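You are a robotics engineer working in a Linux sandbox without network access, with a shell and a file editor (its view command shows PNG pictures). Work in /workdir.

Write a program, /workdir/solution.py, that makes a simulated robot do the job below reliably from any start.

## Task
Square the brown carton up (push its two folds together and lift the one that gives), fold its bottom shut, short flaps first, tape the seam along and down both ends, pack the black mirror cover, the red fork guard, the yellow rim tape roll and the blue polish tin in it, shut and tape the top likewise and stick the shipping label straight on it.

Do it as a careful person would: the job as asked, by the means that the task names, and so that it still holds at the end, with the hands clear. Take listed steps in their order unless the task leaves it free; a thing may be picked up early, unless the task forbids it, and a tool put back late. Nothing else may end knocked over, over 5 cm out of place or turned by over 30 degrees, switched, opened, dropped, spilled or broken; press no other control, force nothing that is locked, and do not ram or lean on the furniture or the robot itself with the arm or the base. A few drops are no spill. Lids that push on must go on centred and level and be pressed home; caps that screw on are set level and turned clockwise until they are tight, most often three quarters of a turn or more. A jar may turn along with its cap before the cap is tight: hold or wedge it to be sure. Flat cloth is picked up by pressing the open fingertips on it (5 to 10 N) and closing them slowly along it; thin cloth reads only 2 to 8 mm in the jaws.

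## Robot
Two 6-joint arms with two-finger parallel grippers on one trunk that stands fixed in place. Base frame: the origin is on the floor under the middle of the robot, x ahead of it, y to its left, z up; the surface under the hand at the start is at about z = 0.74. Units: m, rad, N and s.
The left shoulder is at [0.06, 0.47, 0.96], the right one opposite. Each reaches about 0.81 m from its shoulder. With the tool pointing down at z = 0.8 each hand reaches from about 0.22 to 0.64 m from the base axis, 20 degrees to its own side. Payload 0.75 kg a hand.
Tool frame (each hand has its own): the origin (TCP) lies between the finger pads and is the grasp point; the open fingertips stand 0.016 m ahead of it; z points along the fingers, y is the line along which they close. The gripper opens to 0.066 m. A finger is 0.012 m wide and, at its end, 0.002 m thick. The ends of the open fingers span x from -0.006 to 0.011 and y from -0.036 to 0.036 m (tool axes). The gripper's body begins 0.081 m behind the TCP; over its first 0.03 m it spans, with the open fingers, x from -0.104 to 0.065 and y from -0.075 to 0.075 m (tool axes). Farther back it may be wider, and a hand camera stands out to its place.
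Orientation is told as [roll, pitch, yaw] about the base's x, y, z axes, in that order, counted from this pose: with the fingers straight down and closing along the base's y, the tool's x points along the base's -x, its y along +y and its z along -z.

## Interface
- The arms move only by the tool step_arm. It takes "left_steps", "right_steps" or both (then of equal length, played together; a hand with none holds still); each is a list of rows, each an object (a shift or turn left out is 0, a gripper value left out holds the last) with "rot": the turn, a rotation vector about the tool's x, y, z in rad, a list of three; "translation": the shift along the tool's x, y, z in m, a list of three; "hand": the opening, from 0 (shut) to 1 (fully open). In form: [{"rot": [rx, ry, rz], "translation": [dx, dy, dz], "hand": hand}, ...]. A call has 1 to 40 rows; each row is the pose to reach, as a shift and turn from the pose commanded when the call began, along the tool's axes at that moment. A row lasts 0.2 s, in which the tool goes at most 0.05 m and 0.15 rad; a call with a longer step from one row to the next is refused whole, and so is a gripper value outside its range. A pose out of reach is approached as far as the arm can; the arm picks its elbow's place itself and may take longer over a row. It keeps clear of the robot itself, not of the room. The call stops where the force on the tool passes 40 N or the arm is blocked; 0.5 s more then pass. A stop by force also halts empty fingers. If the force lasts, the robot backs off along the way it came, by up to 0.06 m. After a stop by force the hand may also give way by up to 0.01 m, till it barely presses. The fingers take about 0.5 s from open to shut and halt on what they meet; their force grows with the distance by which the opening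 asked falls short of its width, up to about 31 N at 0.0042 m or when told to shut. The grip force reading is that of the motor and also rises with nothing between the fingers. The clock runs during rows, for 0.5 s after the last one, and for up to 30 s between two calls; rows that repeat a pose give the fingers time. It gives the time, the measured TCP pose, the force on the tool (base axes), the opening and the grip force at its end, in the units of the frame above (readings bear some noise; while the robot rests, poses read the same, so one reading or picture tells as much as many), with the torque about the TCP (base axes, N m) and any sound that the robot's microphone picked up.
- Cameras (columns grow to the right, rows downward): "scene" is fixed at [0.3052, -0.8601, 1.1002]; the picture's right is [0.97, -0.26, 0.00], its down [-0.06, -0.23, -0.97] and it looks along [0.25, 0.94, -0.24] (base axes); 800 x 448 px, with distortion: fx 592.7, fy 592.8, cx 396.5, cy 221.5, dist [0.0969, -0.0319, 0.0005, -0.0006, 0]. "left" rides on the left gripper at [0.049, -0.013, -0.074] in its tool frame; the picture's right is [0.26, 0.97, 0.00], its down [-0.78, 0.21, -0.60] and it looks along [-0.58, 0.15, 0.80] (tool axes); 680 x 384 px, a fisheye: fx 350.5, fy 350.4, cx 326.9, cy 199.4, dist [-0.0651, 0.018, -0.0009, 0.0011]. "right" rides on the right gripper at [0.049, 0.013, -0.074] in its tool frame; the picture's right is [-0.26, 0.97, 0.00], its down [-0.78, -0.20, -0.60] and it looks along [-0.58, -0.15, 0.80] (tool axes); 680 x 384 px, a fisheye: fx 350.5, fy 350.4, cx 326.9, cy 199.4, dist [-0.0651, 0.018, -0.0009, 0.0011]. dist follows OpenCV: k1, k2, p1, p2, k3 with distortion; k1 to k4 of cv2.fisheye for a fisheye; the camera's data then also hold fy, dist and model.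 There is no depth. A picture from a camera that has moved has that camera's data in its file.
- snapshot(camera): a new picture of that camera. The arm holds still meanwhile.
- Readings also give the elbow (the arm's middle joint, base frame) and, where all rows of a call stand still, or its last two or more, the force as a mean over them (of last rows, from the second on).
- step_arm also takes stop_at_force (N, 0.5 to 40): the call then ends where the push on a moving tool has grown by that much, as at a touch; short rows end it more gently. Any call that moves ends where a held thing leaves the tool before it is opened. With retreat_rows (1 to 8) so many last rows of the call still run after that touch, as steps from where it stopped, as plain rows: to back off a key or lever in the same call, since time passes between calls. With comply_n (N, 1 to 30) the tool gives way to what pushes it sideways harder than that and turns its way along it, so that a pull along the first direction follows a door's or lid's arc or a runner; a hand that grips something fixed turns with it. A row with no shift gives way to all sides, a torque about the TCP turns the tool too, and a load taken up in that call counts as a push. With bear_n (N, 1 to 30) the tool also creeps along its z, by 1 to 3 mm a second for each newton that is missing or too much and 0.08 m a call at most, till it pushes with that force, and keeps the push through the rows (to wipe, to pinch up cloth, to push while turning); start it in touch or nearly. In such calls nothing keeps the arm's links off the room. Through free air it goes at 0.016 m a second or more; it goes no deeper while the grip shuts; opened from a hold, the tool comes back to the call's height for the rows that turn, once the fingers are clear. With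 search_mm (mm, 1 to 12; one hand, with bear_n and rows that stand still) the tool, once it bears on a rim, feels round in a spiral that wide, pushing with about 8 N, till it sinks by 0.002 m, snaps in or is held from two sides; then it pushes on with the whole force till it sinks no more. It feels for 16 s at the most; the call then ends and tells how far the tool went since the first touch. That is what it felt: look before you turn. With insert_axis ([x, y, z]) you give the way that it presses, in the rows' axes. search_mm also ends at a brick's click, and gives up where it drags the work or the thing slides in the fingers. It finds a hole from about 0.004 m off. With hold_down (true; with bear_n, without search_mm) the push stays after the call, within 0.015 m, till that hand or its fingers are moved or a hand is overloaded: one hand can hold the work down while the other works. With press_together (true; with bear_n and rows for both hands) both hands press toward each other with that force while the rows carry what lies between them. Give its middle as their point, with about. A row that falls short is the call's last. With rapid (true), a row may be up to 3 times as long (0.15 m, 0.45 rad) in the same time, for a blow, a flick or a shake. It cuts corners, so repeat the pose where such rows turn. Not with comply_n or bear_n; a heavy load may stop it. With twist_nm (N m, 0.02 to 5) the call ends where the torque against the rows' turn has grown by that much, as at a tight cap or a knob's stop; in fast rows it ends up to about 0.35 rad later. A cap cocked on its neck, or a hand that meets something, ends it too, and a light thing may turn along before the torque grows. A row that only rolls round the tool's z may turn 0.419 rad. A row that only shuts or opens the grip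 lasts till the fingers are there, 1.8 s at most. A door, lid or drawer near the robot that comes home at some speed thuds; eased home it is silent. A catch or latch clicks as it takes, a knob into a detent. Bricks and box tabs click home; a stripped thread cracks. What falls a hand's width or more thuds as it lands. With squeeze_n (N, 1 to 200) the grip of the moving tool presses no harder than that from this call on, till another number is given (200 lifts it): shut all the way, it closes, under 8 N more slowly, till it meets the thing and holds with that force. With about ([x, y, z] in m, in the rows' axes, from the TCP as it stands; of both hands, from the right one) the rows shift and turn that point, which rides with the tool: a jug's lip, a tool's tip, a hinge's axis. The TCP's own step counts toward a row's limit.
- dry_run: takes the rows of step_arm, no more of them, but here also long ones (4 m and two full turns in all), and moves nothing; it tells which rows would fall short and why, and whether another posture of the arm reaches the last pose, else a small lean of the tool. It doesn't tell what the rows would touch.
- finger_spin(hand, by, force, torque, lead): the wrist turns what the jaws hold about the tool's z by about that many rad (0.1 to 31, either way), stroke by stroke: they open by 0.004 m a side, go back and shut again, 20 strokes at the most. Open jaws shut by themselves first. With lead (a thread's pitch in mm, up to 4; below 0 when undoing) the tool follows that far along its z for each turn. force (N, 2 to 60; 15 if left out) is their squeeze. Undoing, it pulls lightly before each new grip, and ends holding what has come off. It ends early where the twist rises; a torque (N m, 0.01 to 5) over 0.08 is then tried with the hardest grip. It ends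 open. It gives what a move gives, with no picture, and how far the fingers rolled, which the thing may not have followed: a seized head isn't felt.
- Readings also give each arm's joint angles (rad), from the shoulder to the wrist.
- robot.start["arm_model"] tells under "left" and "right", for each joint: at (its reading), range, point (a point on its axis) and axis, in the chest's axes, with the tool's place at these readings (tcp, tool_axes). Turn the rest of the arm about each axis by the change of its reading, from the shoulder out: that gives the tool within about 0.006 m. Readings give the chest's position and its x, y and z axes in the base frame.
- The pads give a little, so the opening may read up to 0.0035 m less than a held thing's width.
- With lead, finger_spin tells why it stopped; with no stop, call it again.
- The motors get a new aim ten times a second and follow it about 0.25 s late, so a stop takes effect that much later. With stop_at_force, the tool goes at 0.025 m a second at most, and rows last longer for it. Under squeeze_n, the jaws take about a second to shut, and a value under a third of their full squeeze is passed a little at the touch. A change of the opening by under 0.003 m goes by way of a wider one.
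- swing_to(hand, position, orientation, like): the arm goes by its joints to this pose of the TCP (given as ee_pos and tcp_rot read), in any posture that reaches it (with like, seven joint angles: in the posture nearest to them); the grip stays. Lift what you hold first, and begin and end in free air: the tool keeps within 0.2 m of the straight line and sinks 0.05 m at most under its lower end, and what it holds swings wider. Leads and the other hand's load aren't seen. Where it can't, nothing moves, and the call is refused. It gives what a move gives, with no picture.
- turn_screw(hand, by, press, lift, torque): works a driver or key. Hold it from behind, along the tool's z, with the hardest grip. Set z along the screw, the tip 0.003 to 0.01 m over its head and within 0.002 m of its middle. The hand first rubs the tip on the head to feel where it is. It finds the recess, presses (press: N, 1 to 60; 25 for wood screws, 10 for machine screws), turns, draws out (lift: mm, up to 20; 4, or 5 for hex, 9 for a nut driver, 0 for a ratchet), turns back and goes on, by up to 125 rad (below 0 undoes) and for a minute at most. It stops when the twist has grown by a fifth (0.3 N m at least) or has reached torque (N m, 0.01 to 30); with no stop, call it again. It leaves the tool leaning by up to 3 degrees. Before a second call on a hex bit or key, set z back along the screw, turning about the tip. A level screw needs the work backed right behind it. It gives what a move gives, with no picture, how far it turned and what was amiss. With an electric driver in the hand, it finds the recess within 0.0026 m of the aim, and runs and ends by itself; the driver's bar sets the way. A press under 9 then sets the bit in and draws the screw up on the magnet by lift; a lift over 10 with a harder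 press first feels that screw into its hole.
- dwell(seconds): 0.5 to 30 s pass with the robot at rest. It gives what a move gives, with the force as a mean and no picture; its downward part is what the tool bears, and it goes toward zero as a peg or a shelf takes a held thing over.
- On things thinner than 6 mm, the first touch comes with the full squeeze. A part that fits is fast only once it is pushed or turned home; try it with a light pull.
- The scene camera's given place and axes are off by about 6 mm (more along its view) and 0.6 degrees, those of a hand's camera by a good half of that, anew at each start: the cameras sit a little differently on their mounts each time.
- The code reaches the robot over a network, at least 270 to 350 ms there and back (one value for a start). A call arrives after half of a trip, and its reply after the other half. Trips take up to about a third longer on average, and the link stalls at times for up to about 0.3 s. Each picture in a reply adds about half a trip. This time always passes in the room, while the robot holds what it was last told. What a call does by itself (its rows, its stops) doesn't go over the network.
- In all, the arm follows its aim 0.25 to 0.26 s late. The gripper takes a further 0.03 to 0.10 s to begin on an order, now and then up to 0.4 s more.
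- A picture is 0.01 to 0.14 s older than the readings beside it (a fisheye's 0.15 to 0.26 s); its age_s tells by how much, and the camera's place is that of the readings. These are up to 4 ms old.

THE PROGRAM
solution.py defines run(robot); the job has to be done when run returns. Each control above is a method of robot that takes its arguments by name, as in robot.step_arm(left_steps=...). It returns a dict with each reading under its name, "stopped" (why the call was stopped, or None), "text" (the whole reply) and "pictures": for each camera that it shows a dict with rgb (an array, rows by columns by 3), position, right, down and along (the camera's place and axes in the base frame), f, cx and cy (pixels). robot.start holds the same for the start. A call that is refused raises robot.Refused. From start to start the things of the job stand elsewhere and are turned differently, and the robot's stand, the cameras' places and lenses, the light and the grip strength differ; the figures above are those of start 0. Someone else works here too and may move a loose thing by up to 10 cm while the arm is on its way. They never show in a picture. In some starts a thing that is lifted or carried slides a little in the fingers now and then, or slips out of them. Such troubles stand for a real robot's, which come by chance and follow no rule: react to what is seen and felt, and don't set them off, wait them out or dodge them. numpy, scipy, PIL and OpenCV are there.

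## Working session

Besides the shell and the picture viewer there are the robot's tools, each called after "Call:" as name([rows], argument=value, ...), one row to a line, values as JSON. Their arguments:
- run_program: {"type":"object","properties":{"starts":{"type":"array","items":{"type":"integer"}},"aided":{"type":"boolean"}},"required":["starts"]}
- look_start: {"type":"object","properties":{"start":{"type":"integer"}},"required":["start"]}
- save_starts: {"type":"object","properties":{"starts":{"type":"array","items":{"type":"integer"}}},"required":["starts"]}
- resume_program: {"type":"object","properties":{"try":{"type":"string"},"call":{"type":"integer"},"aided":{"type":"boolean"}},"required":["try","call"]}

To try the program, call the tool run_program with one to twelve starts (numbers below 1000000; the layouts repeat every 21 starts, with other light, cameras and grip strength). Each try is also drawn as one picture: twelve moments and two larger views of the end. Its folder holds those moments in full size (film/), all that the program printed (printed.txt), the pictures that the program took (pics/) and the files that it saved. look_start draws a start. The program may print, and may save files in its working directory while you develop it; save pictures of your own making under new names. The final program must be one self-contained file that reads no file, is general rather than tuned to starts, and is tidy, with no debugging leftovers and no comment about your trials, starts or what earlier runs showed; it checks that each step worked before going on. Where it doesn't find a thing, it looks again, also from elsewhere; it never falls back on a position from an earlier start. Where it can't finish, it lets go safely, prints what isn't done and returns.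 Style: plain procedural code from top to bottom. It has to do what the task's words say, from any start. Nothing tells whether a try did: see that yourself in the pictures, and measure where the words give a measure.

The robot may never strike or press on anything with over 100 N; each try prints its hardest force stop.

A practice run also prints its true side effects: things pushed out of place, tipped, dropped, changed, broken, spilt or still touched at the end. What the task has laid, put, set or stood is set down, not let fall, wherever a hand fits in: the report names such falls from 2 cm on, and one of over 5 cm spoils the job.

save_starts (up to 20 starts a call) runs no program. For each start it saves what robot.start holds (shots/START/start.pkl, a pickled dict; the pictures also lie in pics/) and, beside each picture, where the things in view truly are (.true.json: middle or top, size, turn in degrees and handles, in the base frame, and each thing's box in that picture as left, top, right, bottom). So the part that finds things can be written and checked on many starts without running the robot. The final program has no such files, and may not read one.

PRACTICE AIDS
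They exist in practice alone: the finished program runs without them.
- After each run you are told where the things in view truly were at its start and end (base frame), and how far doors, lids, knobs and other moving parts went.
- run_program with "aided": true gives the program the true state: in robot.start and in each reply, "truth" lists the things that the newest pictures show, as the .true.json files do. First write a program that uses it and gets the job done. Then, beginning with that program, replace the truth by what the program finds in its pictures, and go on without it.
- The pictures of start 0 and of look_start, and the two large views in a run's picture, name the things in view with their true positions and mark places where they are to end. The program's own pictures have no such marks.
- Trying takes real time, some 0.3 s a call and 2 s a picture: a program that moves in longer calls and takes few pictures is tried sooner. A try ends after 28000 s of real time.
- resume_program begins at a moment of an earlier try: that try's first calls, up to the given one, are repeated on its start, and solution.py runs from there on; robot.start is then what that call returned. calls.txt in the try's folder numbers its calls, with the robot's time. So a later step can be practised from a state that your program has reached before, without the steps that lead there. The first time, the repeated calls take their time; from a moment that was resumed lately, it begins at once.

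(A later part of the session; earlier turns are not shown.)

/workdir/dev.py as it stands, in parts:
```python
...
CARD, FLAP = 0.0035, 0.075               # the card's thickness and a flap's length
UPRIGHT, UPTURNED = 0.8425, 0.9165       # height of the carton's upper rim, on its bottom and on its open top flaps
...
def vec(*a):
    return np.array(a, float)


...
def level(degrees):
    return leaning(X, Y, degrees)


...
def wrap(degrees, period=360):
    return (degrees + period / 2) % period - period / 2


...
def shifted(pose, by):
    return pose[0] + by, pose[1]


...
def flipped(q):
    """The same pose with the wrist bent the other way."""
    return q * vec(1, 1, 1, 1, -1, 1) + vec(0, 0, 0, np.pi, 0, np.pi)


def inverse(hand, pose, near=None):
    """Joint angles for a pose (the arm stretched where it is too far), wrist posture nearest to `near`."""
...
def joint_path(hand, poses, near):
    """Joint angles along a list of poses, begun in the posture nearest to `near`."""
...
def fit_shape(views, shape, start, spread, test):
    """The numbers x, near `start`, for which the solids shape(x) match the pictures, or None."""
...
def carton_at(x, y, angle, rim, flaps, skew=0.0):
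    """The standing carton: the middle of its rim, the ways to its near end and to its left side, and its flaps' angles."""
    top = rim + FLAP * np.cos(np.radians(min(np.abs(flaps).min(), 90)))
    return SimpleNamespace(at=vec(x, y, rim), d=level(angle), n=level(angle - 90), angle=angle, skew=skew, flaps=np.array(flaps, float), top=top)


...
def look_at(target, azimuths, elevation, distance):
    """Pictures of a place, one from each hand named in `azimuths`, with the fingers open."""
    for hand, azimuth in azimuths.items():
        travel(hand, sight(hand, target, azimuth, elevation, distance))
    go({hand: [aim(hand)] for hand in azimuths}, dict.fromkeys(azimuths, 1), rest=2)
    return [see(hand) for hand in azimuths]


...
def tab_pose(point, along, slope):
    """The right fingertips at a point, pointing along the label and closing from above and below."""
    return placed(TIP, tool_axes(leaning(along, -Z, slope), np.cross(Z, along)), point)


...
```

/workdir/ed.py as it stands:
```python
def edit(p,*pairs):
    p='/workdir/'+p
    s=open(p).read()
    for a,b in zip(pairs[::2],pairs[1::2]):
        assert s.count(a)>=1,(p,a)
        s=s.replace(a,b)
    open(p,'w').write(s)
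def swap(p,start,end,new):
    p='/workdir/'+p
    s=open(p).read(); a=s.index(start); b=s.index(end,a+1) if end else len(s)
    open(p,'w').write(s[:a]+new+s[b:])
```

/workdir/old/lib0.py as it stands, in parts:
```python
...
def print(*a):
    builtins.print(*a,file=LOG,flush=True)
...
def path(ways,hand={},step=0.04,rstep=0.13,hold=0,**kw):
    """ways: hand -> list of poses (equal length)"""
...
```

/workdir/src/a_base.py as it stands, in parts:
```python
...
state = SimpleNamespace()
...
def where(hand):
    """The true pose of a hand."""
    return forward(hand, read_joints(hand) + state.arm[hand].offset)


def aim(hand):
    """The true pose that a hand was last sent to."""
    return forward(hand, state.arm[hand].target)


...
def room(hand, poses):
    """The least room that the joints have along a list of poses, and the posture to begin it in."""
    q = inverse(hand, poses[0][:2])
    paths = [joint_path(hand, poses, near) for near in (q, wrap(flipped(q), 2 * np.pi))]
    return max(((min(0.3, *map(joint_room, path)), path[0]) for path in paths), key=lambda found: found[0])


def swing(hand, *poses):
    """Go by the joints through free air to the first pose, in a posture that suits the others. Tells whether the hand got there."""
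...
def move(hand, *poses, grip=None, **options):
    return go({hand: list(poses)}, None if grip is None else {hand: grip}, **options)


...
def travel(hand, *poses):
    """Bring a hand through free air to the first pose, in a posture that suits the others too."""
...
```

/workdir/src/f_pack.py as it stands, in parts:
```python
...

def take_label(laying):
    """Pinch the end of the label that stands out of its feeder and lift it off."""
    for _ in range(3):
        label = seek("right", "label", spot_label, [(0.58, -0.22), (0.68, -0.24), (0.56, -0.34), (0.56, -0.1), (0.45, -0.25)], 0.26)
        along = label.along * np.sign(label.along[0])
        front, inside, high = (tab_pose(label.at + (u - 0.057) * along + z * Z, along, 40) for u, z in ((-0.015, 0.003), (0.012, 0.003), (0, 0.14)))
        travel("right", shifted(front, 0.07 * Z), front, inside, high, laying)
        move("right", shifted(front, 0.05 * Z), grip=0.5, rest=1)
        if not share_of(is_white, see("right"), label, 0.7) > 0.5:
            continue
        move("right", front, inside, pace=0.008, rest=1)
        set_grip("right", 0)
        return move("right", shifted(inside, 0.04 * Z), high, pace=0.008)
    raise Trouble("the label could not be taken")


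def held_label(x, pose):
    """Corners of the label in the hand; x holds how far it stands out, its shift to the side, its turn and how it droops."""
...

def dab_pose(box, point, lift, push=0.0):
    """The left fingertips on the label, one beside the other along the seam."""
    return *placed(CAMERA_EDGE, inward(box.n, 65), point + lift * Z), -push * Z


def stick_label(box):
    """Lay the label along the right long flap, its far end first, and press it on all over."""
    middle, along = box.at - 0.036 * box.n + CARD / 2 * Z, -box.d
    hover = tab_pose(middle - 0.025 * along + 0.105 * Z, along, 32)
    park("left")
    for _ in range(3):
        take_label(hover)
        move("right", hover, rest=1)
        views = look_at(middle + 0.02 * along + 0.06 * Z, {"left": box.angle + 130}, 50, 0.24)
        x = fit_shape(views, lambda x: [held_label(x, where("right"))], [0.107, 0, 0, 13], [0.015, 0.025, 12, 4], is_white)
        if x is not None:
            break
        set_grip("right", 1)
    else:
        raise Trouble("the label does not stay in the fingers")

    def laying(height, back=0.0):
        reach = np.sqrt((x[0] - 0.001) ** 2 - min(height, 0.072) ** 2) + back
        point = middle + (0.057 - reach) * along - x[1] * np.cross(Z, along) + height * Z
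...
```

```bash
cd /workdir && cat src/b_vision.py src/z_dev.py trace.py exp.py
```

```text
# ---------------------------------------------------------------- cameras

def nominal_mount(hand):
    s = SIDE[hand]
    along = unit(vec(-0.577, 0.153 * s, 0.802))
    right = unit(np.cross(np.cross(along, vec(0.256 * s, 0.9666, 0)), along))
    return vec(0.0487, -0.0128 * s, -0.0738), np.column_stack([right, np.cross(along, right), along])


def mount(hand, error):
    p, R = nominal_mount(hand)
    return p + error[:3], from_rotvec(error[3:]) @ R


def camera_pose(view, offset, mount_error):
    p, R = forward(view.hand, view.joints + offset)
    at, axes = mount(view.hand, mount_error)
    return p + R @ at, R @ axes


def look(hand):
    """A picture from a hand's camera, with its true pose and its colours relative to the table's green."""
    picture = state.robot.snapshot(camera=hand)["pictures"][hand]
    at, axes = nominal_mount(hand)
    R = Rotation.from_matrix(np.column_stack([picture["right"], picture["down"], picture["along"]])).as_matrix() @ axes.T
    view = SimpleNamespace(hand=hand, lens=picture, joints=inverse(hand, (picture["position"] - R @ at, R), read_joints(hand)))
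    view.pose = camera_pose(view, state.arm[hand].offset, state.arm[hand].mount)
    view.rgb = cv2.GaussianBlur(picture["rgb"].astype(np.float32), (0, 0), 0.8)
    logs = np.log(cv2.GaussianBlur(view.rgb, (0, 0), 0.9) + 4)
    tone = np.dstack([logs[..., 0] - logs[..., 1], logs[..., 2] - logs[..., 1], logs[..., 1]])
    if hand not in state.white:
        green = (tone[..., 0] < -0.1) & (tone[..., 1] < -0.04) & (view.rgb[..., 1] > 45)
        state.white[hand] = np.median(tone[green], axis=0)
    view.tone = tone - state.white[hand].astype(np.float32)
    return view


def hide_fingers(view, opening):
    """Blank out the hand's own fingers, the robot's stand and the dark corners of the picture."""
    at, axes = mount(view.hand, state.arm[view.hand].mount)
    hidden = np.ones(view.tone.shape[:2], np.uint8)
    cv2.circle(hidden, (round(view.lens["cx"]), round(view.lens["cy"])), 350, 0, -1)
    if view.pose[0][2] > STAND_TOP + 0.03:
        rows, columns = np.mgrid[2:hidden.shape[0]:4, 2:hidden.shape[1]:4]
        stand = on_level(view, np.c_[columns.ravel(), rows.ravel()], STAND_TOP)[:, 0] < STAND_FRONT
        hidden |= np.kron(stand.reshape(rows.shape), np.ones((4, 4), np.uint8))
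    for s in (1, -1):
        for t in np.arange(0, 0.07, 0.005):
            corners = [vec(x, s * (opening / 2 + y), 0.016 - k) for k in (t, t + 0.005)
                       for x in (-0.001 - 0.354 * k, 0.0094 + 0.158 * k) for y in (0, 0.002 + 0.554 * k)]
            cv2.fillConvexPoly(hidden, cv2.convexHull(project(view, np.array(corners), (at, axes)).astype(np.int32)), 1)
    view.tone[cv2.dilate(hidden, np.ones((9, 9))) > 0] = -9
    return view


def is_table(tone):
    return (np.hypot(tone[..., 0], tone[..., 1]) < 0.13) & (tone[..., 2] > -1.0)


def is_card(tone):
    return (tone[..., 0] > 0.37) & (tone[..., 0] < 0.66) & (tone[..., 1] < -0.05) & (tone[..., 1] > -0.4)


def is_carton(tone):
    """Card or tape."""
    return (tone[..., 0] > 0.37) & (tone[..., 0] < 1.0) & (tone[..., 1] < -0.03) & (tone[..., 1] > -1.2)


def project(view, points, pose=None):
    p, R = pose or view.pose
    c, k = view.lens, view.lens["dist"]
    Q = (np.atleast_2d(points) - p) @ R
    r = np.hypot(Q[:, 0], Q[:, 1]) + 1e-12
    t = np.arctan2(r, Q[:, 2])
    t2 = np.minimum(t * t, 2.5)
    s = t * (1 + t2 * (k[0] + t2 * (k[1] + t2 * (k[2] + t2 * k[3])))) / r
    return np.column_stack([Q[:, 0] * s * c["f"] + c["cx"], Q[:, 1] * s * c["fy"] + c["cy"]])


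def rays(view, pixels):
    c, k = view.lens, view.lens["dist"]
    pixels = np.atleast_2d(pixels)
    x, y = (pixels[:, 0] - c["cx"]) / c["f"], (pixels[:, 1] - c["cy"]) / c["fy"]
    t = d = np.hypot(x, y) + 1e-12
    for _ in range(10):
        t = d / (1 + t ** 2 * (k[0] + t ** 2 * (k[1] + t ** 2 * (k[2] + t ** 2 * k[3]))))
    return np.column_stack([x / d * np.sin(t), y / d * np.sin(t), np.cos(t)]) @ view.pose[1].T


def on_level(view, pixels, z):
    d = rays(view, pixels)
    return view.pose[0] + d * ((z - view.pose[0][2]) / np.minimum(d[:, 2], -1e-3))[:, None]


def sample(image, pixels, outside=0.0):
    """Picture values at an array of pixels (rows by columns by 2)."""
    pixels = pixels.astype(np.float32)
    return cv2.remap(image, pixels[..., 0], pixels[..., 1], cv2.INTER_LINEAR, borderValue=(outside,) * 3)


def dotted(lines, spacing=0.006):
    """Points along lines (from, to, outward) with each point's direction and outward side."""
    parts = []
    for a, b, out in lines:
        n = max(3, int(np.linalg.norm(b - a) / spacing))
        parts.append((np.linspace(a, b, n), np.tile(unit(b - a), (n, 1)), np.tile(out, (n, 1))))
    return [np.concatenate(column) for column in zip(*parts)]


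def find_edges(view, dots, reach, strength, pose=None):
    """Seek the edge across each dot, up to `reach` pixels away. Gives its pixel, its normal and whether it was found.

    strength(rgb, tone) scores each place of the profiles, which run outward in half pixels."""
    points, along, out = dots
    middle = project(view, points, pose)
    normal = (project(view, points + along * 1e-4, pose) - middle)[:, ::-1] * vec(1, -1)
    normal /= np.linalg.norm(normal, axis=1, keepdims=True) + 1e-12
    normal *= np.where(((project(view, points + out * 1e-4, pose) - middle) * normal).sum(1) < 0, -1, 1)[:, None]
    steps = np.arange(-reach - 8, reach + 8.1, 0.5)
    pixels = middle[:, None] + normal[:, None] * steps[None, :, None]
    score = strength(sample(view.rgb, pixels), sample(view.tone, pixels, -9.0))
    k, best = np.arange(len(points)), score[:, 16:-16].argmax(1) + 16
    a, b, c = score[k, best - 1], score[k, best], score[k, best + 1]
    fine = np.where((a > 0) & (c > 0), np.clip((a - c) / np.minimum(2 * (a - 2 * b + c), -1e-6), -1, 1), 0)
    return middle + normal * (steps[best] + 0.5 * fine)[:, None], normal, b > 1


def misfit(view, points, edges, pose=None):
    pixels, normal, found = edges
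    return ((project(view, points, pose) - pixels) * normal).sum(1) * found


def ahead(profiles, pixels):
    """The profiles' values so many pixels farther out."""
    return np.roll(profiles, -int(2 * pixels), axis=1)


def fall(profiles):
    return ahead(profiles, -1) - ahead(profiles, 1)


def card_on_table(rgb, tone):
    card, table = is_card(tone), is_table(tone)
    return fall(rgb[..., 0]) / 10 * (ahead(card, -3) & ahead(card, -5) & (ahead(table, 3) | ahead(table, 6)))


def finger_edge(rgb, tone):
    light = rgb.max(2)
    return -fall(light) / 8 * (ahead(tone[..., 2], -3) < -0.55)


# ---------------------------------------------------------------- calibration

def finger_dots():
    """Outline of the open fingertips, in the tool frame."""
    lines = []
    for s in (1, -1):
        back, a, b, pad = (vec(x, y * s, z) for x, y, z in ((0.014, 0.0487, -0.012), (0.0094, 0.0331, 0.016),
                                                          (-0.001, 0.033, 0.016), (-0.0116, 0.0359, -0.014)))
        lines += [(0.8 * a + 0.2 * b, 0.2 * a + 0.8 * b, vec(0, -s, 1)), (0.9 * b + 0.1 * pad, pad, vec(-1, -s, 0)),
                  (0.9 * a + 0.1 * back, back, vec(1, 0, 0.5))]
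    return dotted(lines, 0.0015)


def flat_dots(place):
    """Outline of the flat carton's upper face; place is (x, y, heading from its right fold to its left)."""
    lines = [(vec(-0.1795, -0.045, 0.0128), vec(-0.1795, 0.045, 0.0128), -X)]
    for s in (1, -1):
        lines += [(vec(0.173, 0.123 * s, 0.0075), vec(0.037, 0.123 * s, 0.012), Y * s),
                  (vec(0.023, 0.1266 * s, 0.0128), vec(-0.17, 0.1266 * s, 0.0128), Y * s),
                  (vec(0.1785, 0.055 * s, 0.0072), vec(0.1785, 0.118 * s, 0.0072), X),
                  (vec(-0.1756, 0.058 * s, 0.0128), vec(-0.1756, 0.12 * s, 0.0128), -X)]
    points, along, out = (a @ spin_z(np.radians(place[2])).T for a in dotted(lines))
    return points + vec(place[0], place[1], TABLE), along, out


def survey(views, test, z):
    """Maps of the table at height z, in which `test` holds and in which bare table shows in some view. Rows go along x."""
    grid = np.dstack([*np.meshgrid(MAP_X, MAP_Y, indexing="ij"), np.full((len(MAP_X), len(MAP_Y)), z)])
    tones = np.array([sample(view.tone, project(view, grid.reshape(-1, 3)).reshape(*grid.shape[:2], 2), -9.0) for view in views])
    return test(tones).any(0), is_table(tones).any(0)


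def rough_place(views, z, half, angles):
    """Where an oblong of card with these half sides lies at height z, to a centimetre or two, or None."""
    card, table = survey(views, is_carton, z)
    votes = np.where(table, -1, card).astype(np.float32)
    dx, dy = np.meshgrid(*[np.arange(-56, 57) * CELL] * 2, indexing="ij")
    best = (0.3, None)
    for angle in angles:
        a, b = level(angle)[:2]
        beyond = np.maximum(np.abs(dx * a + dy * b) - half[0], np.abs(dy * a - dx * b) - half[1])
        kernel = (beyond < 0) - 0.7 * ((beyond > 0) & (beyond < 0.03))
        score = cv2.filter2D(votes, -1, (kernel / (beyond < 0).sum()).astype(np.float32), borderType=cv2.BORDER_CONSTANT)
        i, j = np.unravel_index(score.argmax(), score.shape)
        if score[i, j] > best[0]:
            best = (score[i, j], vec(MAP_X[i], MAP_Y[j], angle))
    return best[1]


def facing(hand, R, target, distance):
    """The tool pose with axes R whose camera looks at `target`, drawn toward the shoulder till it is in reach."""
    at, axes = nominal_mount(hand)
    pose = placed(at + axes[:, 2] * distance, R, target)
    home = vec(0.33, 0.33 * SIDE[hand], 1.0)
    for t in np.linspace(0, 1, 21):
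        trial = pose[0] + (home - pose[0]) * t, R
        if joint_room(inverse(hand, trial)) > 0.1:
            break
    return trial


def mount_shift(views):
    """How the camera sits on its hand, from the fingertips' outline in the mean of the pictures."""
    mean = SimpleNamespace(lens=views[0].lens, rgb=np.mean([v.rgb for v in views], 0), tone=np.mean([v.tone for v in views], 0))
    dots, error = finger_dots(), np.zeros(6)
    for reach in (25, 14, 6, 3):
        edges = find_edges(mean, dots, reach, finger_edge, mount(views[0].hand, error))
        error = least_squares(lambda e: np.r_[misfit(mean, dots[0], edges, mount(views[0].hand, e)), e[:3] / 0.002, e[3:] / 0.003],
                              error, loss="soft_l1").x
    return error, lambda e: misfit(mean, dots[0], edges, mount(views[0].hand, e))


def fit_arms(views, place):
    """Learn joint offsets and camera mounts from pictures of the flat carton. Gives its place, or None where a picture does not fit."""
    fingers = {hand: mount_shift([v for v in views if v.hand == hand]) for hand in SIDE}
    part = {"left": slice(3, 15), "right": slice(15, 27)}
    spread = np.r_[np.radians([0.6, 0.6, 0.6, 2.5, 1.5, 3.0]), [0.004] * 3, [0.006] * 3]
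    x = np.r_[place, np.zeros(6), fingers["left"][0], np.zeros(6), fingers["right"][0]]

    def pose(view, x):
        return camera_pose(view, x[part[view.hand]][:6], x[part[view.hand]][6:])

    def errors(x):
        points = flat_dots(x[:3])[0]
        return np.concatenate([misfit(v, points, e, pose(v, x)) * 0.5 for v, e in zip(views, edges)]
                              + [np.r_[fingers[hand][1](x[part[hand]][6:]), x[part[hand]] / spread] for hand in SIDE])

    for reach in (45, 25, 12, 5, 3):
        dots = flat_dots(x[:3])
        edges = [find_edges(v, dots, reach, card_on_table, pose(v, x)) for v in views]
        x = least_squares(errors, x, loss="soft_l1", f_scale=max(1.0, reach / 10), max_nfev=8,
                          x_scale=np.r_[0.01, 0.01, 1, spread, spread]).x
    dots = flat_dots(x[:3])
    for view in views:
        found = find_edges(view, dots, 20, card_on_table, pose(view, x))
        if (np.abs(misfit(view, dots[0], found, pose(view, x)))[found[2]] < 2.5).sum() < 0.6 * max(found[2].sum(), 20):
            return None
    for hand, arm in state.arm.items():
        arm.target = arm.target + x[part[hand]][:6] - arm.offset
        arm.offset, arm.mount = x[part[hand]][:6], x[part[hand]][6:]
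    return x[:3]


def overview():
    """Pictures of the whole table from above."""
    views = []
    for y, yaw in ((0.36, 0), (0.2, -35)):
        go({hand: [(vec(0.38, y * s, 1.06), turn(Z, yaw * s) @ turn(Y, 25) @ DOWN)] for hand, s in SIDE.items()}, rest=1)
        views += [look(hand) for hand in SIDE]
    return views


def calibrate():
    """Learn the arms' true joint angles and camera mounts from the flat carton, and keep the pictures. Gives the carton's place."""
    for hand in SIDE:
        swing(hand, (vec(0.33, 0.36 * SIDE[hand], 1.06), DOWN))
    for _ in range(3):
        wide = overview()
        place = rough_place(wide, TABLE + 0.01, (0.179, 0.125), range(30, 151, 3))
        if place is None:
            continue
        views = []
        for hand, s in SIDE.items():
            move("right" if hand == "left" else "left", (vec(0.3, -0.42 * s, 1.04), DOWN))
            for lean, pitch, roll in ((55, 0, -20), (50, -15, -90), (20, 15, -80), (5, 20, 0), (30, 0, 50), (60, 10, 60)):
                R = turn(X, -lean * s) @ turn(Y, pitch) @ DOWN @ turn(Z, roll * s)
                pose = facing(hand, R, vec(place[0], place[1], TABLE), 0.33)
                move(hand, (np.maximum(pose[0], vec(0.24, -1, 0.89)), R), rest=1)
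                views.append(look(hand))
        move("right", (vec(0.3, -0.42, 1.04), DOWN))
        place = fit_arms(views, place)
        if place is not None:
            for view in wide + views:
                view.pose = camera_pose(view, state.arm[view.hand].offset, state.arm[view.hand].mount)
            state.views = [hide_fingers(view, OPENING) for view in wide + views]
            return place
    raise Trouble("the flat carton was not found")


# ================= DEV ONLY
import builtins, pickle, time
np.set_printoptions(precision=3, suppress=True, linewidth=170)
LOG = open('log.txt', 'w') if __name__ != 'dev' else None
def log(*a):
    builtins.print(*a, file=LOG, flush=True)
DEV = SimpleNamespace(n=0, verbose=True, pics=[], servo=[])
class Spy:
    def __init__(self, robot): self.r = robot; self.start = robot.start; self.Refused = robot.Refused
    def __getattr__(self, name):
        def call(**kw):
            r = getattr(self.r, name)(**kw); DEV.n += 1; DEV.last = r
            keep={k:v for k,v in vars(state).items() if k not in ('robot','reply') and not k.startswith('view')}
            pickle.dump(keep,open('state_%d.pkl'%(BASE+DEV.n),'wb'))
            extra = [l for l in r['text'].split('\n') if not l.startswith(('t:', 'left_', 'right_', 'chest', 'left joints', 'right joints', 'taken', 'stops so far'))]
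            if getattr(DEV,'quiet',0): extra=[l for l in extra if not l.startswith('heard')]
            if extra and name != 'snapshot': log('   !! #%d' % (BASE+DEV.n), extra)
            return r
        return call
def truth(r=None):
    return {t['name'].replace('brown carton ', ''): t for t in (r or DEV.last).get('truth', [])}
def show(tag='', what=('wall', 'flap', 'carton', 'gun'), hands='lr'):
    out = []
    for n, t in sorted(truth().items()):
        if not any(w in n for w in what) or "leaflet" in n: continue
        if 'now' in t: out.append('%s %d' % (''.join(w[0] for w in n.split()).upper(), t['now']))
        else: out.append('%s %s y%d t%s' % (n.split()[-1], t.get('centre', t.get('top')), t['yaw'], t.get('tilt')))
    hs = []
    for h in SIDE:
        if h[0] in hands: hs.append('%s e%s F%s w%.0f' % (h[0].upper(), ((where(h)[0] - aim(h)[0]) * 1000).round(0).astype(int), np.round(state.reply[h + '_ft_force']).astype(int), width(h) * 1000))
    log('#%d %s' % (BASE+DEV.n, tag), ' '.join(hs), '|', ', '.join(out))
def snap(c='scene'):
    return state.robot.snapshot(camera=c)
def set_cal(cal):
    for h in SIDE:
        a = state.arm[h]; a.offset, a.mount = np.radians(cal[h][:6]), np.array(cal[h][6:]) / 1000; a.target = a.target + a.offset
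def get_cal():
    return {h: np.r_[np.degrees(state.arm[h].offset), state.arm[h].mount * 1000].round(2).tolist() for h in SIDE}

_play=play
def play(c,g,o):
    r=_play(c,g,o)
    if r:
        for h in c:
            a=state.arm[h]; DEV.servo.append((h,read_joints(h),inverse(h,a.command,a.target),a.way.copy(),np.r_[state.reply[h+'_ft_force'],state.reply[h+'_moment']]))
        pickle.dump(DEV.servo,open('servo.pkl','wb'))
    return r
_look=look
def look(hand):
    v=_look(hand); DEV.pics.append(dict(n=DEV.n,hand=hand,pose=v.pose,joints=v.joints,lens={k:x for k,x in v.lens.items()},truth=DEV.last.get('truth',[]),white=state.white[hand],hands={h:where(h) for h in SIDE},widths={h:width(h) for h in SIDE}))
    pickle.dump(DEV.pics[-1],open('view%03d.pkl'%DEV.n,'wb'))
    return v
def load_view(f):
    d=pickle.load(open(f,'rb')); v=SimpleNamespace(**d)
    v.rgb = cv2.GaussianBlur(v.lens["rgb"].astype(np.float32), (0, 0), 0.8)
    logs = np.log(cv2.GaussianBlur(v.rgb, (0, 0), 0.9) + 4)
    v.tone = (np.dstack([logs[..., 0] - logs[..., 1], logs[..., 2] - logs[..., 1], logs[..., 1]])-v.white).astype(np.float32)
    v.T={t['name'].replace('brown carton ', ''): t for t in v.truth}
    return v
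def cs(d): return np.cos(np.radians(d)),np.sin(np.radians(d))
def theta():
    T=truth()
    for n in ('right wall','left wall'):
        if n in T: return T[n]['now']
    return 180-T['back wall']['now'] if 'back wall' in T else -1
def tips(opening):
    return np.array([[x,s*(0.033*opening+t),0.016] for x in(-0.001,0.0094) for s in(1,-1) for t in (0,0.002)])
def onfloor(point,R,p,opening):
    """point above p, lowest fingertip corner at p's height"""
    pose=placed(point,R,p); low=(tips(opening)@R.T)[:,2].min()+pose[0][2]
    return pose[0]+Z*(p[2]-low),R

SAVED=None; BASE=0
def resume(robot):
    begin(Spy(robot)); DEV.last=robot.start
    if SAVED: vars(state).update(pickle.loads(SAVED))
    else: set_cal(CAL[3][0])
def compliance(hand,q=None):
    q=state.arm[hand].target if q is None else q
    p=forward(hand,q)[0]; J=np.array([forward(hand,q+1e-5*e)[0]-p for e in np.eye(6)]).T/1e-5
    return J@np.diag(1/STIFFNESS)@J.T

# ================= DEV tracing
def _fmt(x):
    if isinstance(x,SimpleNamespace):
        if hasattr(x,'flaps'): return 'box(%s a%.1f sk%.1f fl%s)'%(x.at[:2].round(4),x.angle,x.skew,x.flaps.round().astype(int))
        if hasattr(x,'handle'): return 'gun(%s a%.1f)'%(x.at[:2].round(4),x.angle)
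        if hasattr(x,'length'): return 'patch(%s h%.1f %.0fx%.0f)'%(x.at[:2].round(4),heading(x.along),x.length*1000,x.width*1000)
        return 'ns'
    if isinstance(x,tuple): return '('+', '.join(map(_fmt,x))+')'
    if isinstance(x,np.ndarray): return str(x.round(4)).replace('\n','')
    if isinstance(x,float): return '%.3f'%x
    return str(x)[:80]
def _tr(words):
    out=[]
    for n,t in sorted(truth().items()):
        if not any(w in n for w in words) or 'leaflet' in n: continue
        if 'now' in t: out.append('%s %d'%(''.join(w[0] for w in n.split()).upper(),t['now']))
        else: out.append('%s %s y%.1f t%s'%(n.split()[-1],np.array(t.get('centre',t.get('top'))),t['yaw'],t.get('tilt')))
    return ', '.join(out)
DEV.depth=0
def trace(name,words=None,enter=False,snapshot=False):
    f=globals()[name]
    def g(*a,**k):
        if enter: log('  '*DEV.depth+'> #%d t%.0f %s'%(BASE+DEV.n,DEV.last.get('t',0),name), *[x for x in a if isinstance(x,str)])
        DEV.depth+=1
        try: r=f(*a,**k)
        finally: DEV.depth-=1
        if snapshot and getattr(DEV,'snaps',0): snap()
        log('  '*DEV.depth+'< #%d %s = %s'%(BASE+DEV.n,name,_fmt(r)), '| '+_tr(words) if words else '')
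        return r
    globals()[name]=g
BOX=('wall','flap','carton')
for _n in ('square_up','turn_to','splay','fold_flaps','tape_seam','turn_over','pack','stick_label','lay_tape','take_gun','pack_one','let_go'): trace(_n,enter=True)
for _n in ('calibrate','find_standing','find_lying','fit_lying'): trace(_n,BOX)
for _n in ('choose_places','slide_flat','stand_up','push_folds','overbend','fold_short_flaps','fold_long_flaps','is_taped','shows_tape','still_there','take_label','lies_inside','return_gun','tip_over','fit_shape','agreement','give','fit_arms'): trace(_n)
trace('seek',('gun','cover','guard','roll','tin','label')); 
_sight_gun=sight_gun
def sight_gun(frame):
    r=_sight_gun(frame); t=truth().get('tape gun') or next((t for n,t in truth().items() if 'gun' in n),None)
    if r: log('      held',(r[0]*1000).round(1),'rot',np.degrees(rotvec(r[1]@settled_grip()[1].T)).round(1), t and {k:t[k] for k in t if k in ('centre','yaw','tilt','axes')})
    return r
_go=go
def go(ways,*a,**k):
    r=_go(ways,*a,**k)
    if not r or max(map(lag,ways))>0.008: log('  '*DEV.depth+'  ~ #%d'%(BASE+DEV.n),r,' '.join('%s e%s F%s'%(h[0].upper(),((where(h)[0]-aim(h)[0])*1000).round().astype(int),np.round(state.reply[h+'_ft_force']).astype(int)) for h in ways))
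    return r
def roller_true():
    T=truth(); t=T.get('red tape gun'); b=T.get('brown carton')
    if b: DEV.carton=b
    b=getattr(DEV,'carton',None)
    if not t or not b or t['centre'][2]<0.8: return ''
    p,R=where('right'); c=np.array(t['centre']); v=unit(c-np.array(t['handles'][0]))
    b0=R[:,1]*np.sign(R[:,1]@v); hub=unit(np.cross(v,b0)); a=turn(hub,-10.5)@v
    Rg=np.column_stack([a,np.cross(hub,a),hub]); at=R.T@a; r=c+Rg@GUN_ROLLER
    d=level(158+wrap(b['yaw']-158,180)); n=np.cross(d,Z); w=np.array(b['centre']); m=w-n*0.0768*np.sign((w-state.box.at)@n); m[2]=state.box.at[2]+CARD/2
    return 'roller d%.0f n%.0f z%.0f el%.1f tilt%.1f box%s/%.0f'%(((r-m)@d+0.1085)*1e3,(r-m)@n*1e3,(r-m)[2]*1e3,np.degrees(np.arctan2(at[0],at[2])),np.degrees(np.arcsin(hub[2])),m[:2].round(3),heading(d))
_move=move
def move(hand,*a,**k):
    r=_move(hand,*a,**k)
    if hand=='right' and state.box and holds("right") and width('right')<0.03 and roller_true(): log('      #%d'%(BASE+DEV.n),roller_true())
    return r
_both=both
def both(pose,*a,**k):
    r=_both(pose,*a,**k)
    if pose.__name__ in getattr(DEV,'watch',()): show('   '+pose.__name__+str([x for x in a[-1] if np.isscalar(x)]),('right wall','left wall','back wall','flap','carton'))
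    return r
_choose=choose_places
def choose_places(place):
    state.site=_choose(place); return state.site
whole=run
def run(robot):
    DEV.last=robot.start; DEV.watch=('corner_pose',)
    whole(Spy(robot))
```

```bash
cd /workdir && cat lay.py | head -30; ls shots | head -30; python3 - <<'E'
import glob,json
for s in range(21):
    T={}
    for f in glob.glob(f'shots/{s}/pics/*.true.json'):
        d=json.load(open(f))
        for t in (d if isinstance(d,list) else d.get('things',d.get('truth',[]))): T[t['name']]=t
    print(s,[(n.split()[-1],t.get('centre',t.get('top')),t['yaw']) for n,t in T.items() if 'label' in n or 'gun' in n])
E
```

```text
import json,glob,sys,pickle,numpy as np,cv2
# plan view of all layouts
W=[]
for s in range(20):
    T={}
    for f in glob.glob('shots/%d/pics/*.true.json'%s):
        d=json.load(open(f))
        for t in (d if isinstance(d,list) else d.get('things',d)): T[t['name']]=t
    im=np.full((330,460,3),255,np.uint8)
    def P(x,y): return (int((0.62-y)*400),int((0.85-x)*400))
    for x in np.arange(0.1,0.85,0.1): cv2.line(im,P(x,.62),P(x,-.53),(225,225,225))
    for y in np.arange(-.5,0.65,0.1): cv2.line(im,P(0.85,y),P(0,y),(225,225,225) if abs(y)>.01 else (150,150,150))
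    def rect(c,sz,yaw,col):
        a=np.radians(yaw);u=np.array([np.cos(a),np.sin(a)]);v=np.array([-u[1],u[0]])
        cv2.polylines(im,[np.array([P(*(np.array(c[:2])+i*u*sz[0]/2+j*v*sz[1]/2)) for i,j in((1,1),(1,-1),(-1,-1),(-1,1))])],True,col,2)
    for n,t in T.items():
        if n=='brown carton':
            a=np.radians(t['yaw']); rect(np.array(t['centre'][:2])+0.075*np.array([np.cos(a),np.sin(a)]),(.358,.25),t['yaw'],(40,90,150))
        elif 'size' in t and 'carton' not in n:
            col={'black':(0,0,0),'red':(0,0,255),'yello':(0,200,220),'blue':(255,0,0),'shipp':(150,150,150)}
            rect(t['centre'],t['size'],t['yaw'],[v for k,v in col.items() if n.startswith(k)][0] if any(n.startswith(k) for k in col) else (200,0,200))
    cv2.putText(im,str(s),(5,25),0,0.8,(0,0,0),2)
    W.append(im)
cv2.imwrite('tmp/m2.png',np.vstack([np.hstack(W[i*4:i*4+4]) for i in range(5)]))
0
1
10
11
12
13
14
15
16
17
18
19
2
3
4
5
6
7
8
9
0 [('label', [0.725, -0.276, 0.815], -78.0)]
1 [('label', [0.673, -0.232, 0.815], -113.0)]
2 [('label', [0.68, -0.219, 0.815], -107.0)]
3 [('label', [0.535, -0.185, 0.815], -90.0)]
4 [('label', [0.585, -0.235, 0.815], -90.0)]
5 [('label', [0.56, -0.274, 0.815], -100.0)]
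6 [('label', [0.673, -0.23, 0.815], -87.0)]
7 [('label', [0.617, -0.238, 0.815], -116.0)]
8 [('label', [0.673, -0.221, 0.815], -116.0)]
9 [('label', [0.621, -0.235, 0.815], -85.0), ('gun', [0.382, -0.307, 0.769], 25.0)]
10 [('label', [0.561, -0.272, 0.815], -87.0), ('gun', [0.356, -0.287, 0.769], 7.0)]
11 [('label', [0.588, -0.155, 0.815], -86.0), ('gun', [0.376, -0.252, 0.769], 6.0)]
12 [('label', [0.657, -0.249, 0.815], -58.0)]
13 [('label', [0.593, -0.215, 0.815], -70.0)]
14 [('label', [0.655, -0.244, 0.815], -125.0)]
15 [('label', [0.551, -0.213, 0.815], -97.0), ('feeder', [0.576, -0.216, 0.777], -97.0)]
16 [('label', [0.598, -0.277, 0.815], -96.0), ('gun', [0.409, -0.289, 0.769], 18.0)]
17 [('label', [0.537, -0.187, 0.815], -92.0)]
18 [('label', [0.677, -0.231, 0.815], -101.0), ('gun', [0.422, -0.297, 0.769], 1.0)]
19 [('label', [0.672, -0.184, 0.815], -108.0), ('gun', [0.426, -0.22, 0.769], 10.0)]
20 []
```

```bash
cd /workdir && ./fl 071_start12 235 256 200; echo; ./fl 071_start12 378 410 200; grep -n "" runs/071_start12/calls.txt | sed -n 388,398p | cut -c1-400
```

```text
 < #235 pack_one = None
 > #235 t544 pack_one fork guard
 < #240 seek = patch([0.464 0.394] h70.5 134x41) | cover [ 0.328 -0.009 0.762] y-117.0 t0, tin [0.316 0.319 0.754] y-177.0 t0, guard [0.467 0.389 0.753] y66.0 t0, gun [ 0.403 -0.317 0.769] y10.0 t0, l
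 < #243 still_there = True
 < #250 lies_inside = False
 < #256 seek = patch([0.387 0.381] h54.9 135x40) | cover [ 0.328 -0.009 0.762] y-117.0 t0, tin [0.316 0.319 0.754] y-177.0 t0, guard [0.393 0.375 0.753] y57.0 t0, gun [ 0.403 -0.317 0.769] y10.0 t0, l

 < #380 shows_tape = True
 < #380 shows_tape = True
 < #380 is_taped = True
< #380 tape_seam = box([ 0.365 -0.035] a157.0 sk1.6 fl[81 89 85 84])
> #380 t0 stick_label
 < #387 seek = patch([ 0.661 -0.242] h32.9 115x78) | cover [ 0.316 -0.021 0.762] y-122.0 t0, tin [ 0.361 -0.063 0.779] y-170.0 t4, feeder [ 0.679 -0.236 0.777] y-58.0 t0, guard [ 0.427 -0.066 0.76 ] y
 < #393 take_label = True
 !! #394 ['right hand out of reach, approached as far as the arm can: row 5 (row 5: joint 6 at its end (1 is at the shoulder); short by 0.01 m and 0.035 rad)']
 ~ #394 False R e[0 0 0] F[ 4 2 -1]
 < #397 agreement = 0.441
 ~ #403 True R e[ 1 1 -12] F[ 2 0 -2]
388:388 917.9 s swing_to
389:389 919.1 s step_arm
390:390 919.4 s snapshot
391:391 922.8 s step_arm
392:392 924.0 s step_arm
393:393 928.4 s step_arm
394:394 930.4 s step_arm
395:395 932.9 s swing_to
396:396 934.4 s step_arm
397:397 934.6 s snapshot
398:398 936.3 s step_arm
```

```bash
cd /workdir && cat > tmp/t20.py <<'E'
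import sys; sys.path.insert(0,'.')
from dev import *
L=[(0.725,-0.276,-78),(0.673,-0.232,-113),(0.535,-0.185,-90),(0.56,-0.274,-100),(0.617,-0.238,-116),(0.588,-0.155,-86),(0.657,-0.249,-58),(0.593,-0.215,-70),(0.655,-0.244,-125),(0.672,-0.184,-108)]
box=carton_at(0.365,-0.035,157,UPRIGHT,[88]*4)
middle, al = box.at - 0.036 * box.n + CARD / 2 * Z, -box.d
hover = tab_pose(middle - 0.025 * al + 0.105 * Z, al, 32)
for x,y,a in L:
    along=level(a+90); at=vec(x,y,0.815)
    front, inside, high = (tab_pose(at + (u - 0.057) * along + z * Z, along, 40) for u, z in ((-0.015, 0.003), (0.012, 0.003), (0, 0.14)))
    poses=[shifted(front, 0.07 * Z), front, inside, high, hover]
    q=inverse('right',poses[0])
    print(x,y,a+90)
    for near in (q, wrap(flipped(q), 2 * np.pi)):
        P=np.array(joint_path('right',poses,near))
        print('   ',P[0].round(2),P[-1].round(2),'min',P.min(0)[3:].round(2),'max',P.max(0)[3:].round(2),'room %.2f'%min(map(joint_room,P)))
E
python3 tmp/t20.py
```

```text
0.725 -0.276 12
    [ 0.31  0.53  1.61 -0.55  0.15  2.18] [ 1.37  0.57  1.4  -0.98  1.52  3.58] min [-1.97  0.08  1.85] max [-0.23  1.52  3.61] room -0.61
    [ 0.31  0.53  1.61  2.59 -0.15 -0.96] [ 1.37  0.57  1.4   2.16 -1.52  0.44] min [ 1.17 -1.52 -1.29] max [ 2.91 -0.08  0.47] room 0.09
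0.673 -0.232 -23
    [ 0.69  0.7   1.3  -1.    0.94 -3.08] [ 1.37  0.57  1.4  -0.98  1.52 -2.7 ] min [-1.1   0.85 -3.28] max [-0.9   1.52 -2.7 ] room -0.28
    [ 0.69  0.7   1.3   2.14 -0.94  0.06] [ 1.37  0.57  1.4   2.16 -1.52  0.44] min [ 2.04 -1.52 -0.14] max [ 2.24 -0.85  0.44] room 0.28
0.535 -0.185 0
    [ 0.87  0.3   2.01 -1.33  0.65 -2.79] [ 1.37  0.57  1.4  -0.98  1.52 -2.7 ] min [-1.61  0.59 -3.13] max [-0.98  1.52 -2.45] room -0.13
    [ 0.87  0.3   2.01  1.81 -0.65  0.35] [ 1.37  0.57  1.4   2.16 -1.52  0.44] min [ 1.54 -1.52  0.01] max [ 2.16 -0.59  0.69] room 0.28
0.56 -0.274 -10
    [ 0.72  0.27  2.07 -1.35  0.66 -2.74] [ 1.37  0.57  1.4  -0.98  1.52 -2.7 ] min [-1.63  0.61 -3.09] max [-0.98  1.52 -2.4 ] room -0.09
    [ 0.72  0.27  2.07  1.79 -0.66  0.4 ] [ 1.37  0.57  1.4   2.16 -1.52  0.44] min [ 1.52 -1.52  0.05] max [ 2.16 -0.61  0.74] room 0.28
0.617 -0.238 -26
    [ 0.77  0.59  1.5  -1.03  0.99 -2.91] [ 1.37  0.57  1.4  -0.98  1.52 -2.7 ] min [-1.13  0.89 -3.11] max [-0.95  1.52 -2.7 ] room -0.11
    [ 0.77  0.59  1.5   2.11 -0.99  0.23] [ 1.37  0.57  1.4   2.16 -1.52  0.44] min [ 2.01 -1.52  0.03] max [ 2.2  -0.89  0.44] room 0.28
0.588 -0.155 4
    [ 0.79  0.42  1.81 -1.27  0.56 -2.98] [ 1.37  0.57  1.4  -0.98  1.52 -2.7 ] min [-1.56  0.5  -3.33] max [-0.98  1.52 -2.64] room -0.33
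    [ 0.79  0.42  1.81  1.87 -0.56  0.16] [ 1.37  0.57  1.4   2.16 -1.52  0.44] min [ 1.58 -1.52 -0.19] max [ 2.16 -0.5   0.51] room 0.28
0.657 -0.249 32
    [0.23 0.4  1.83 1.35 0.26 0.01] [ 1.37  0.57  1.4  -0.98  1.52  3.58] min [-1.26  0.16 -0.68] max [2.02 1.52 3.58] room -0.58
    [ 0.23  0.4   1.83 -1.79 -0.26 -3.13] [ 1.37  0.57  1.4  -4.12 -1.52  0.44] min [-4.41 -1.52 -3.82] max [-1.12 -0.16  0.44] room -1.41
0.593 -0.215 20
    [ 0.5   0.27  2.06 -2.02  0.13 -2.59] [ 1.37  0.57  1.4  -0.98  1.52 -2.7 ] min [-2.73  0.12 -4.06] max [-0.57  1.52 -1.87] room -1.06
    [ 0.5   0.27  2.06  1.12 -0.13  0.55] [ 1.37  0.57  1.4   2.16 -1.52  0.44] min [ 0.42 -1.52 -0.92] max [ 2.57 -0.12  1.27] room 0.28
0.655 -0.244 -35
    [ 0.73  0.79  1.14 -0.94  1.18 -3.  ] [ 1.37  0.57  1.4  -0.98  1.52 -2.7 ] min [-1.    1.07 -3.17] max [-0.89  1.52 -2.7 ] room -0.17
    [ 0.73  0.79  1.14  2.2  -1.18  0.14] [ 1.37  0.57  1.4   2.16 -1.52  0.44] min [ 2.15 -1.52 -0.03] max [ 2.25 -1.07  0.44] room 0.26
0.672 -0.184 -18
    [ 0.75  0.74  1.22 -0.98  0.94 -3.14] [ 1.37  0.57  1.4  -0.98  1.52 -2.7 ] min [-1.08  0.85 -3.34] max [-0.87  1.52 -2.7 ] room -0.34
    [ 0.75  0.74  1.22  2.17 -0.94  0.  ] [ 1.37  0.57  1.4   2.16 -1.52  0.44] min [ 2.06 -1.52 -0.2 ] max [ 2.27 -0.85  0.44] room 0.28
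```

```bash
cd /workdir && python3 - <<'E'
from ed import *
edit('src/f_pack.py',
'''        travel("right", shifted(front, 0.07 * Z), front, inside, high, laying)
''','''        way = [shifted(front, 0.07 * Z), front, inside, high]
        travel("right", *way, *[hover] * (room("right", way + [hover])[0] > 0.05))
''',
'''def take_label(laying):
    """Pinch the end of the label that stands out of its feeder and lift it off."""''',
'''def take_label(hover):
    """Pinch the end of the label that stands out of its feeder, lift it off and bring it to `hover`."""''',
'''        return move("right", shifted(inside, 0.04 * Z), high, pace=0.008)
''','''        move("right", shifted(inside, 0.04 * Z), high, pace=0.008)
        if min(map(joint_room, joint_path("right", [aim("right"), hover], state.arm["right"].target))) < 0.05:
            swing("right", shifted(hover, 0.05 * Z))
        return move("right", hover, rest=1)
''',
'''def dab_pose(''','''def sight_label(box, target):
    """The numbers of held_label as the left camera sees it about at `target`, or None."""
    for azimuth, elevation in ((130, 50), (100, 60), (150, 40)):
        views = look_at(target, {"left": box.angle + azimuth}, elevation, 0.24)
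        for turned in (0, 15, -15):
            x = fit_shape(views, lambda x: [held_label(x, where("right"))], [0.107, 0, turned, 13], [0.015, 0.025, 12, 4], is_white)
            if x is not None:
                return x
    return None


def dab_pose(''',
'''        move("right", hover, rest=1)
        views = look_at(middle + 0.02 * along + 0.06 * Z, {"left": box.angle + 130}, 50, 0.24)
        x = fit_shape(views, lambda x: [held_label(x, where("right"))], [0.107, 0, 0, 13], [0.015, 0.025, 12, 4], is_white)
''','''        x = sight_label(box, middle + 0.02 * along + 0.06 * Z)
''')
E
sed -i 's/room("right", way + \[hover\])\[0\] > 0.05))/int(room("right", way + [hover])[0] > 0.05))/; s/\*\[hover\] \* (int(/*[hover] * (int(/' src/f_pack.py; grep -n "hover\]" src/f_pack.py; cp exp_whole.py exp.py; ./mk
```

```text
91:        travel("right", *way, *[hover] * (int(room("right", way + [hover])[0] > 0.05))
98:        if min(map(joint_room, joint_path("right", [aim("right"), hover], state.arm["right"].target))) < 0.05:  File "solution.py", line 1585
    travel("right", *way, *[hover] * (int(room("right", way + [hover])[0] > 0.05))
          ^
SyntaxError: '(' was never closed
```

```bash
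cd /workdir && python3 - <<'E'
from ed import *
edit('src/f_pack.py',
'''        travel("right", *way, *[hover] * (int(room("right", way + [hover])[0] > 0.05))
''','''        travel("right", *(way + [hover] if room("right", way + [hover])[0] > 0.05 else way))
''')
E
./mk
```

```text
(no output)
```

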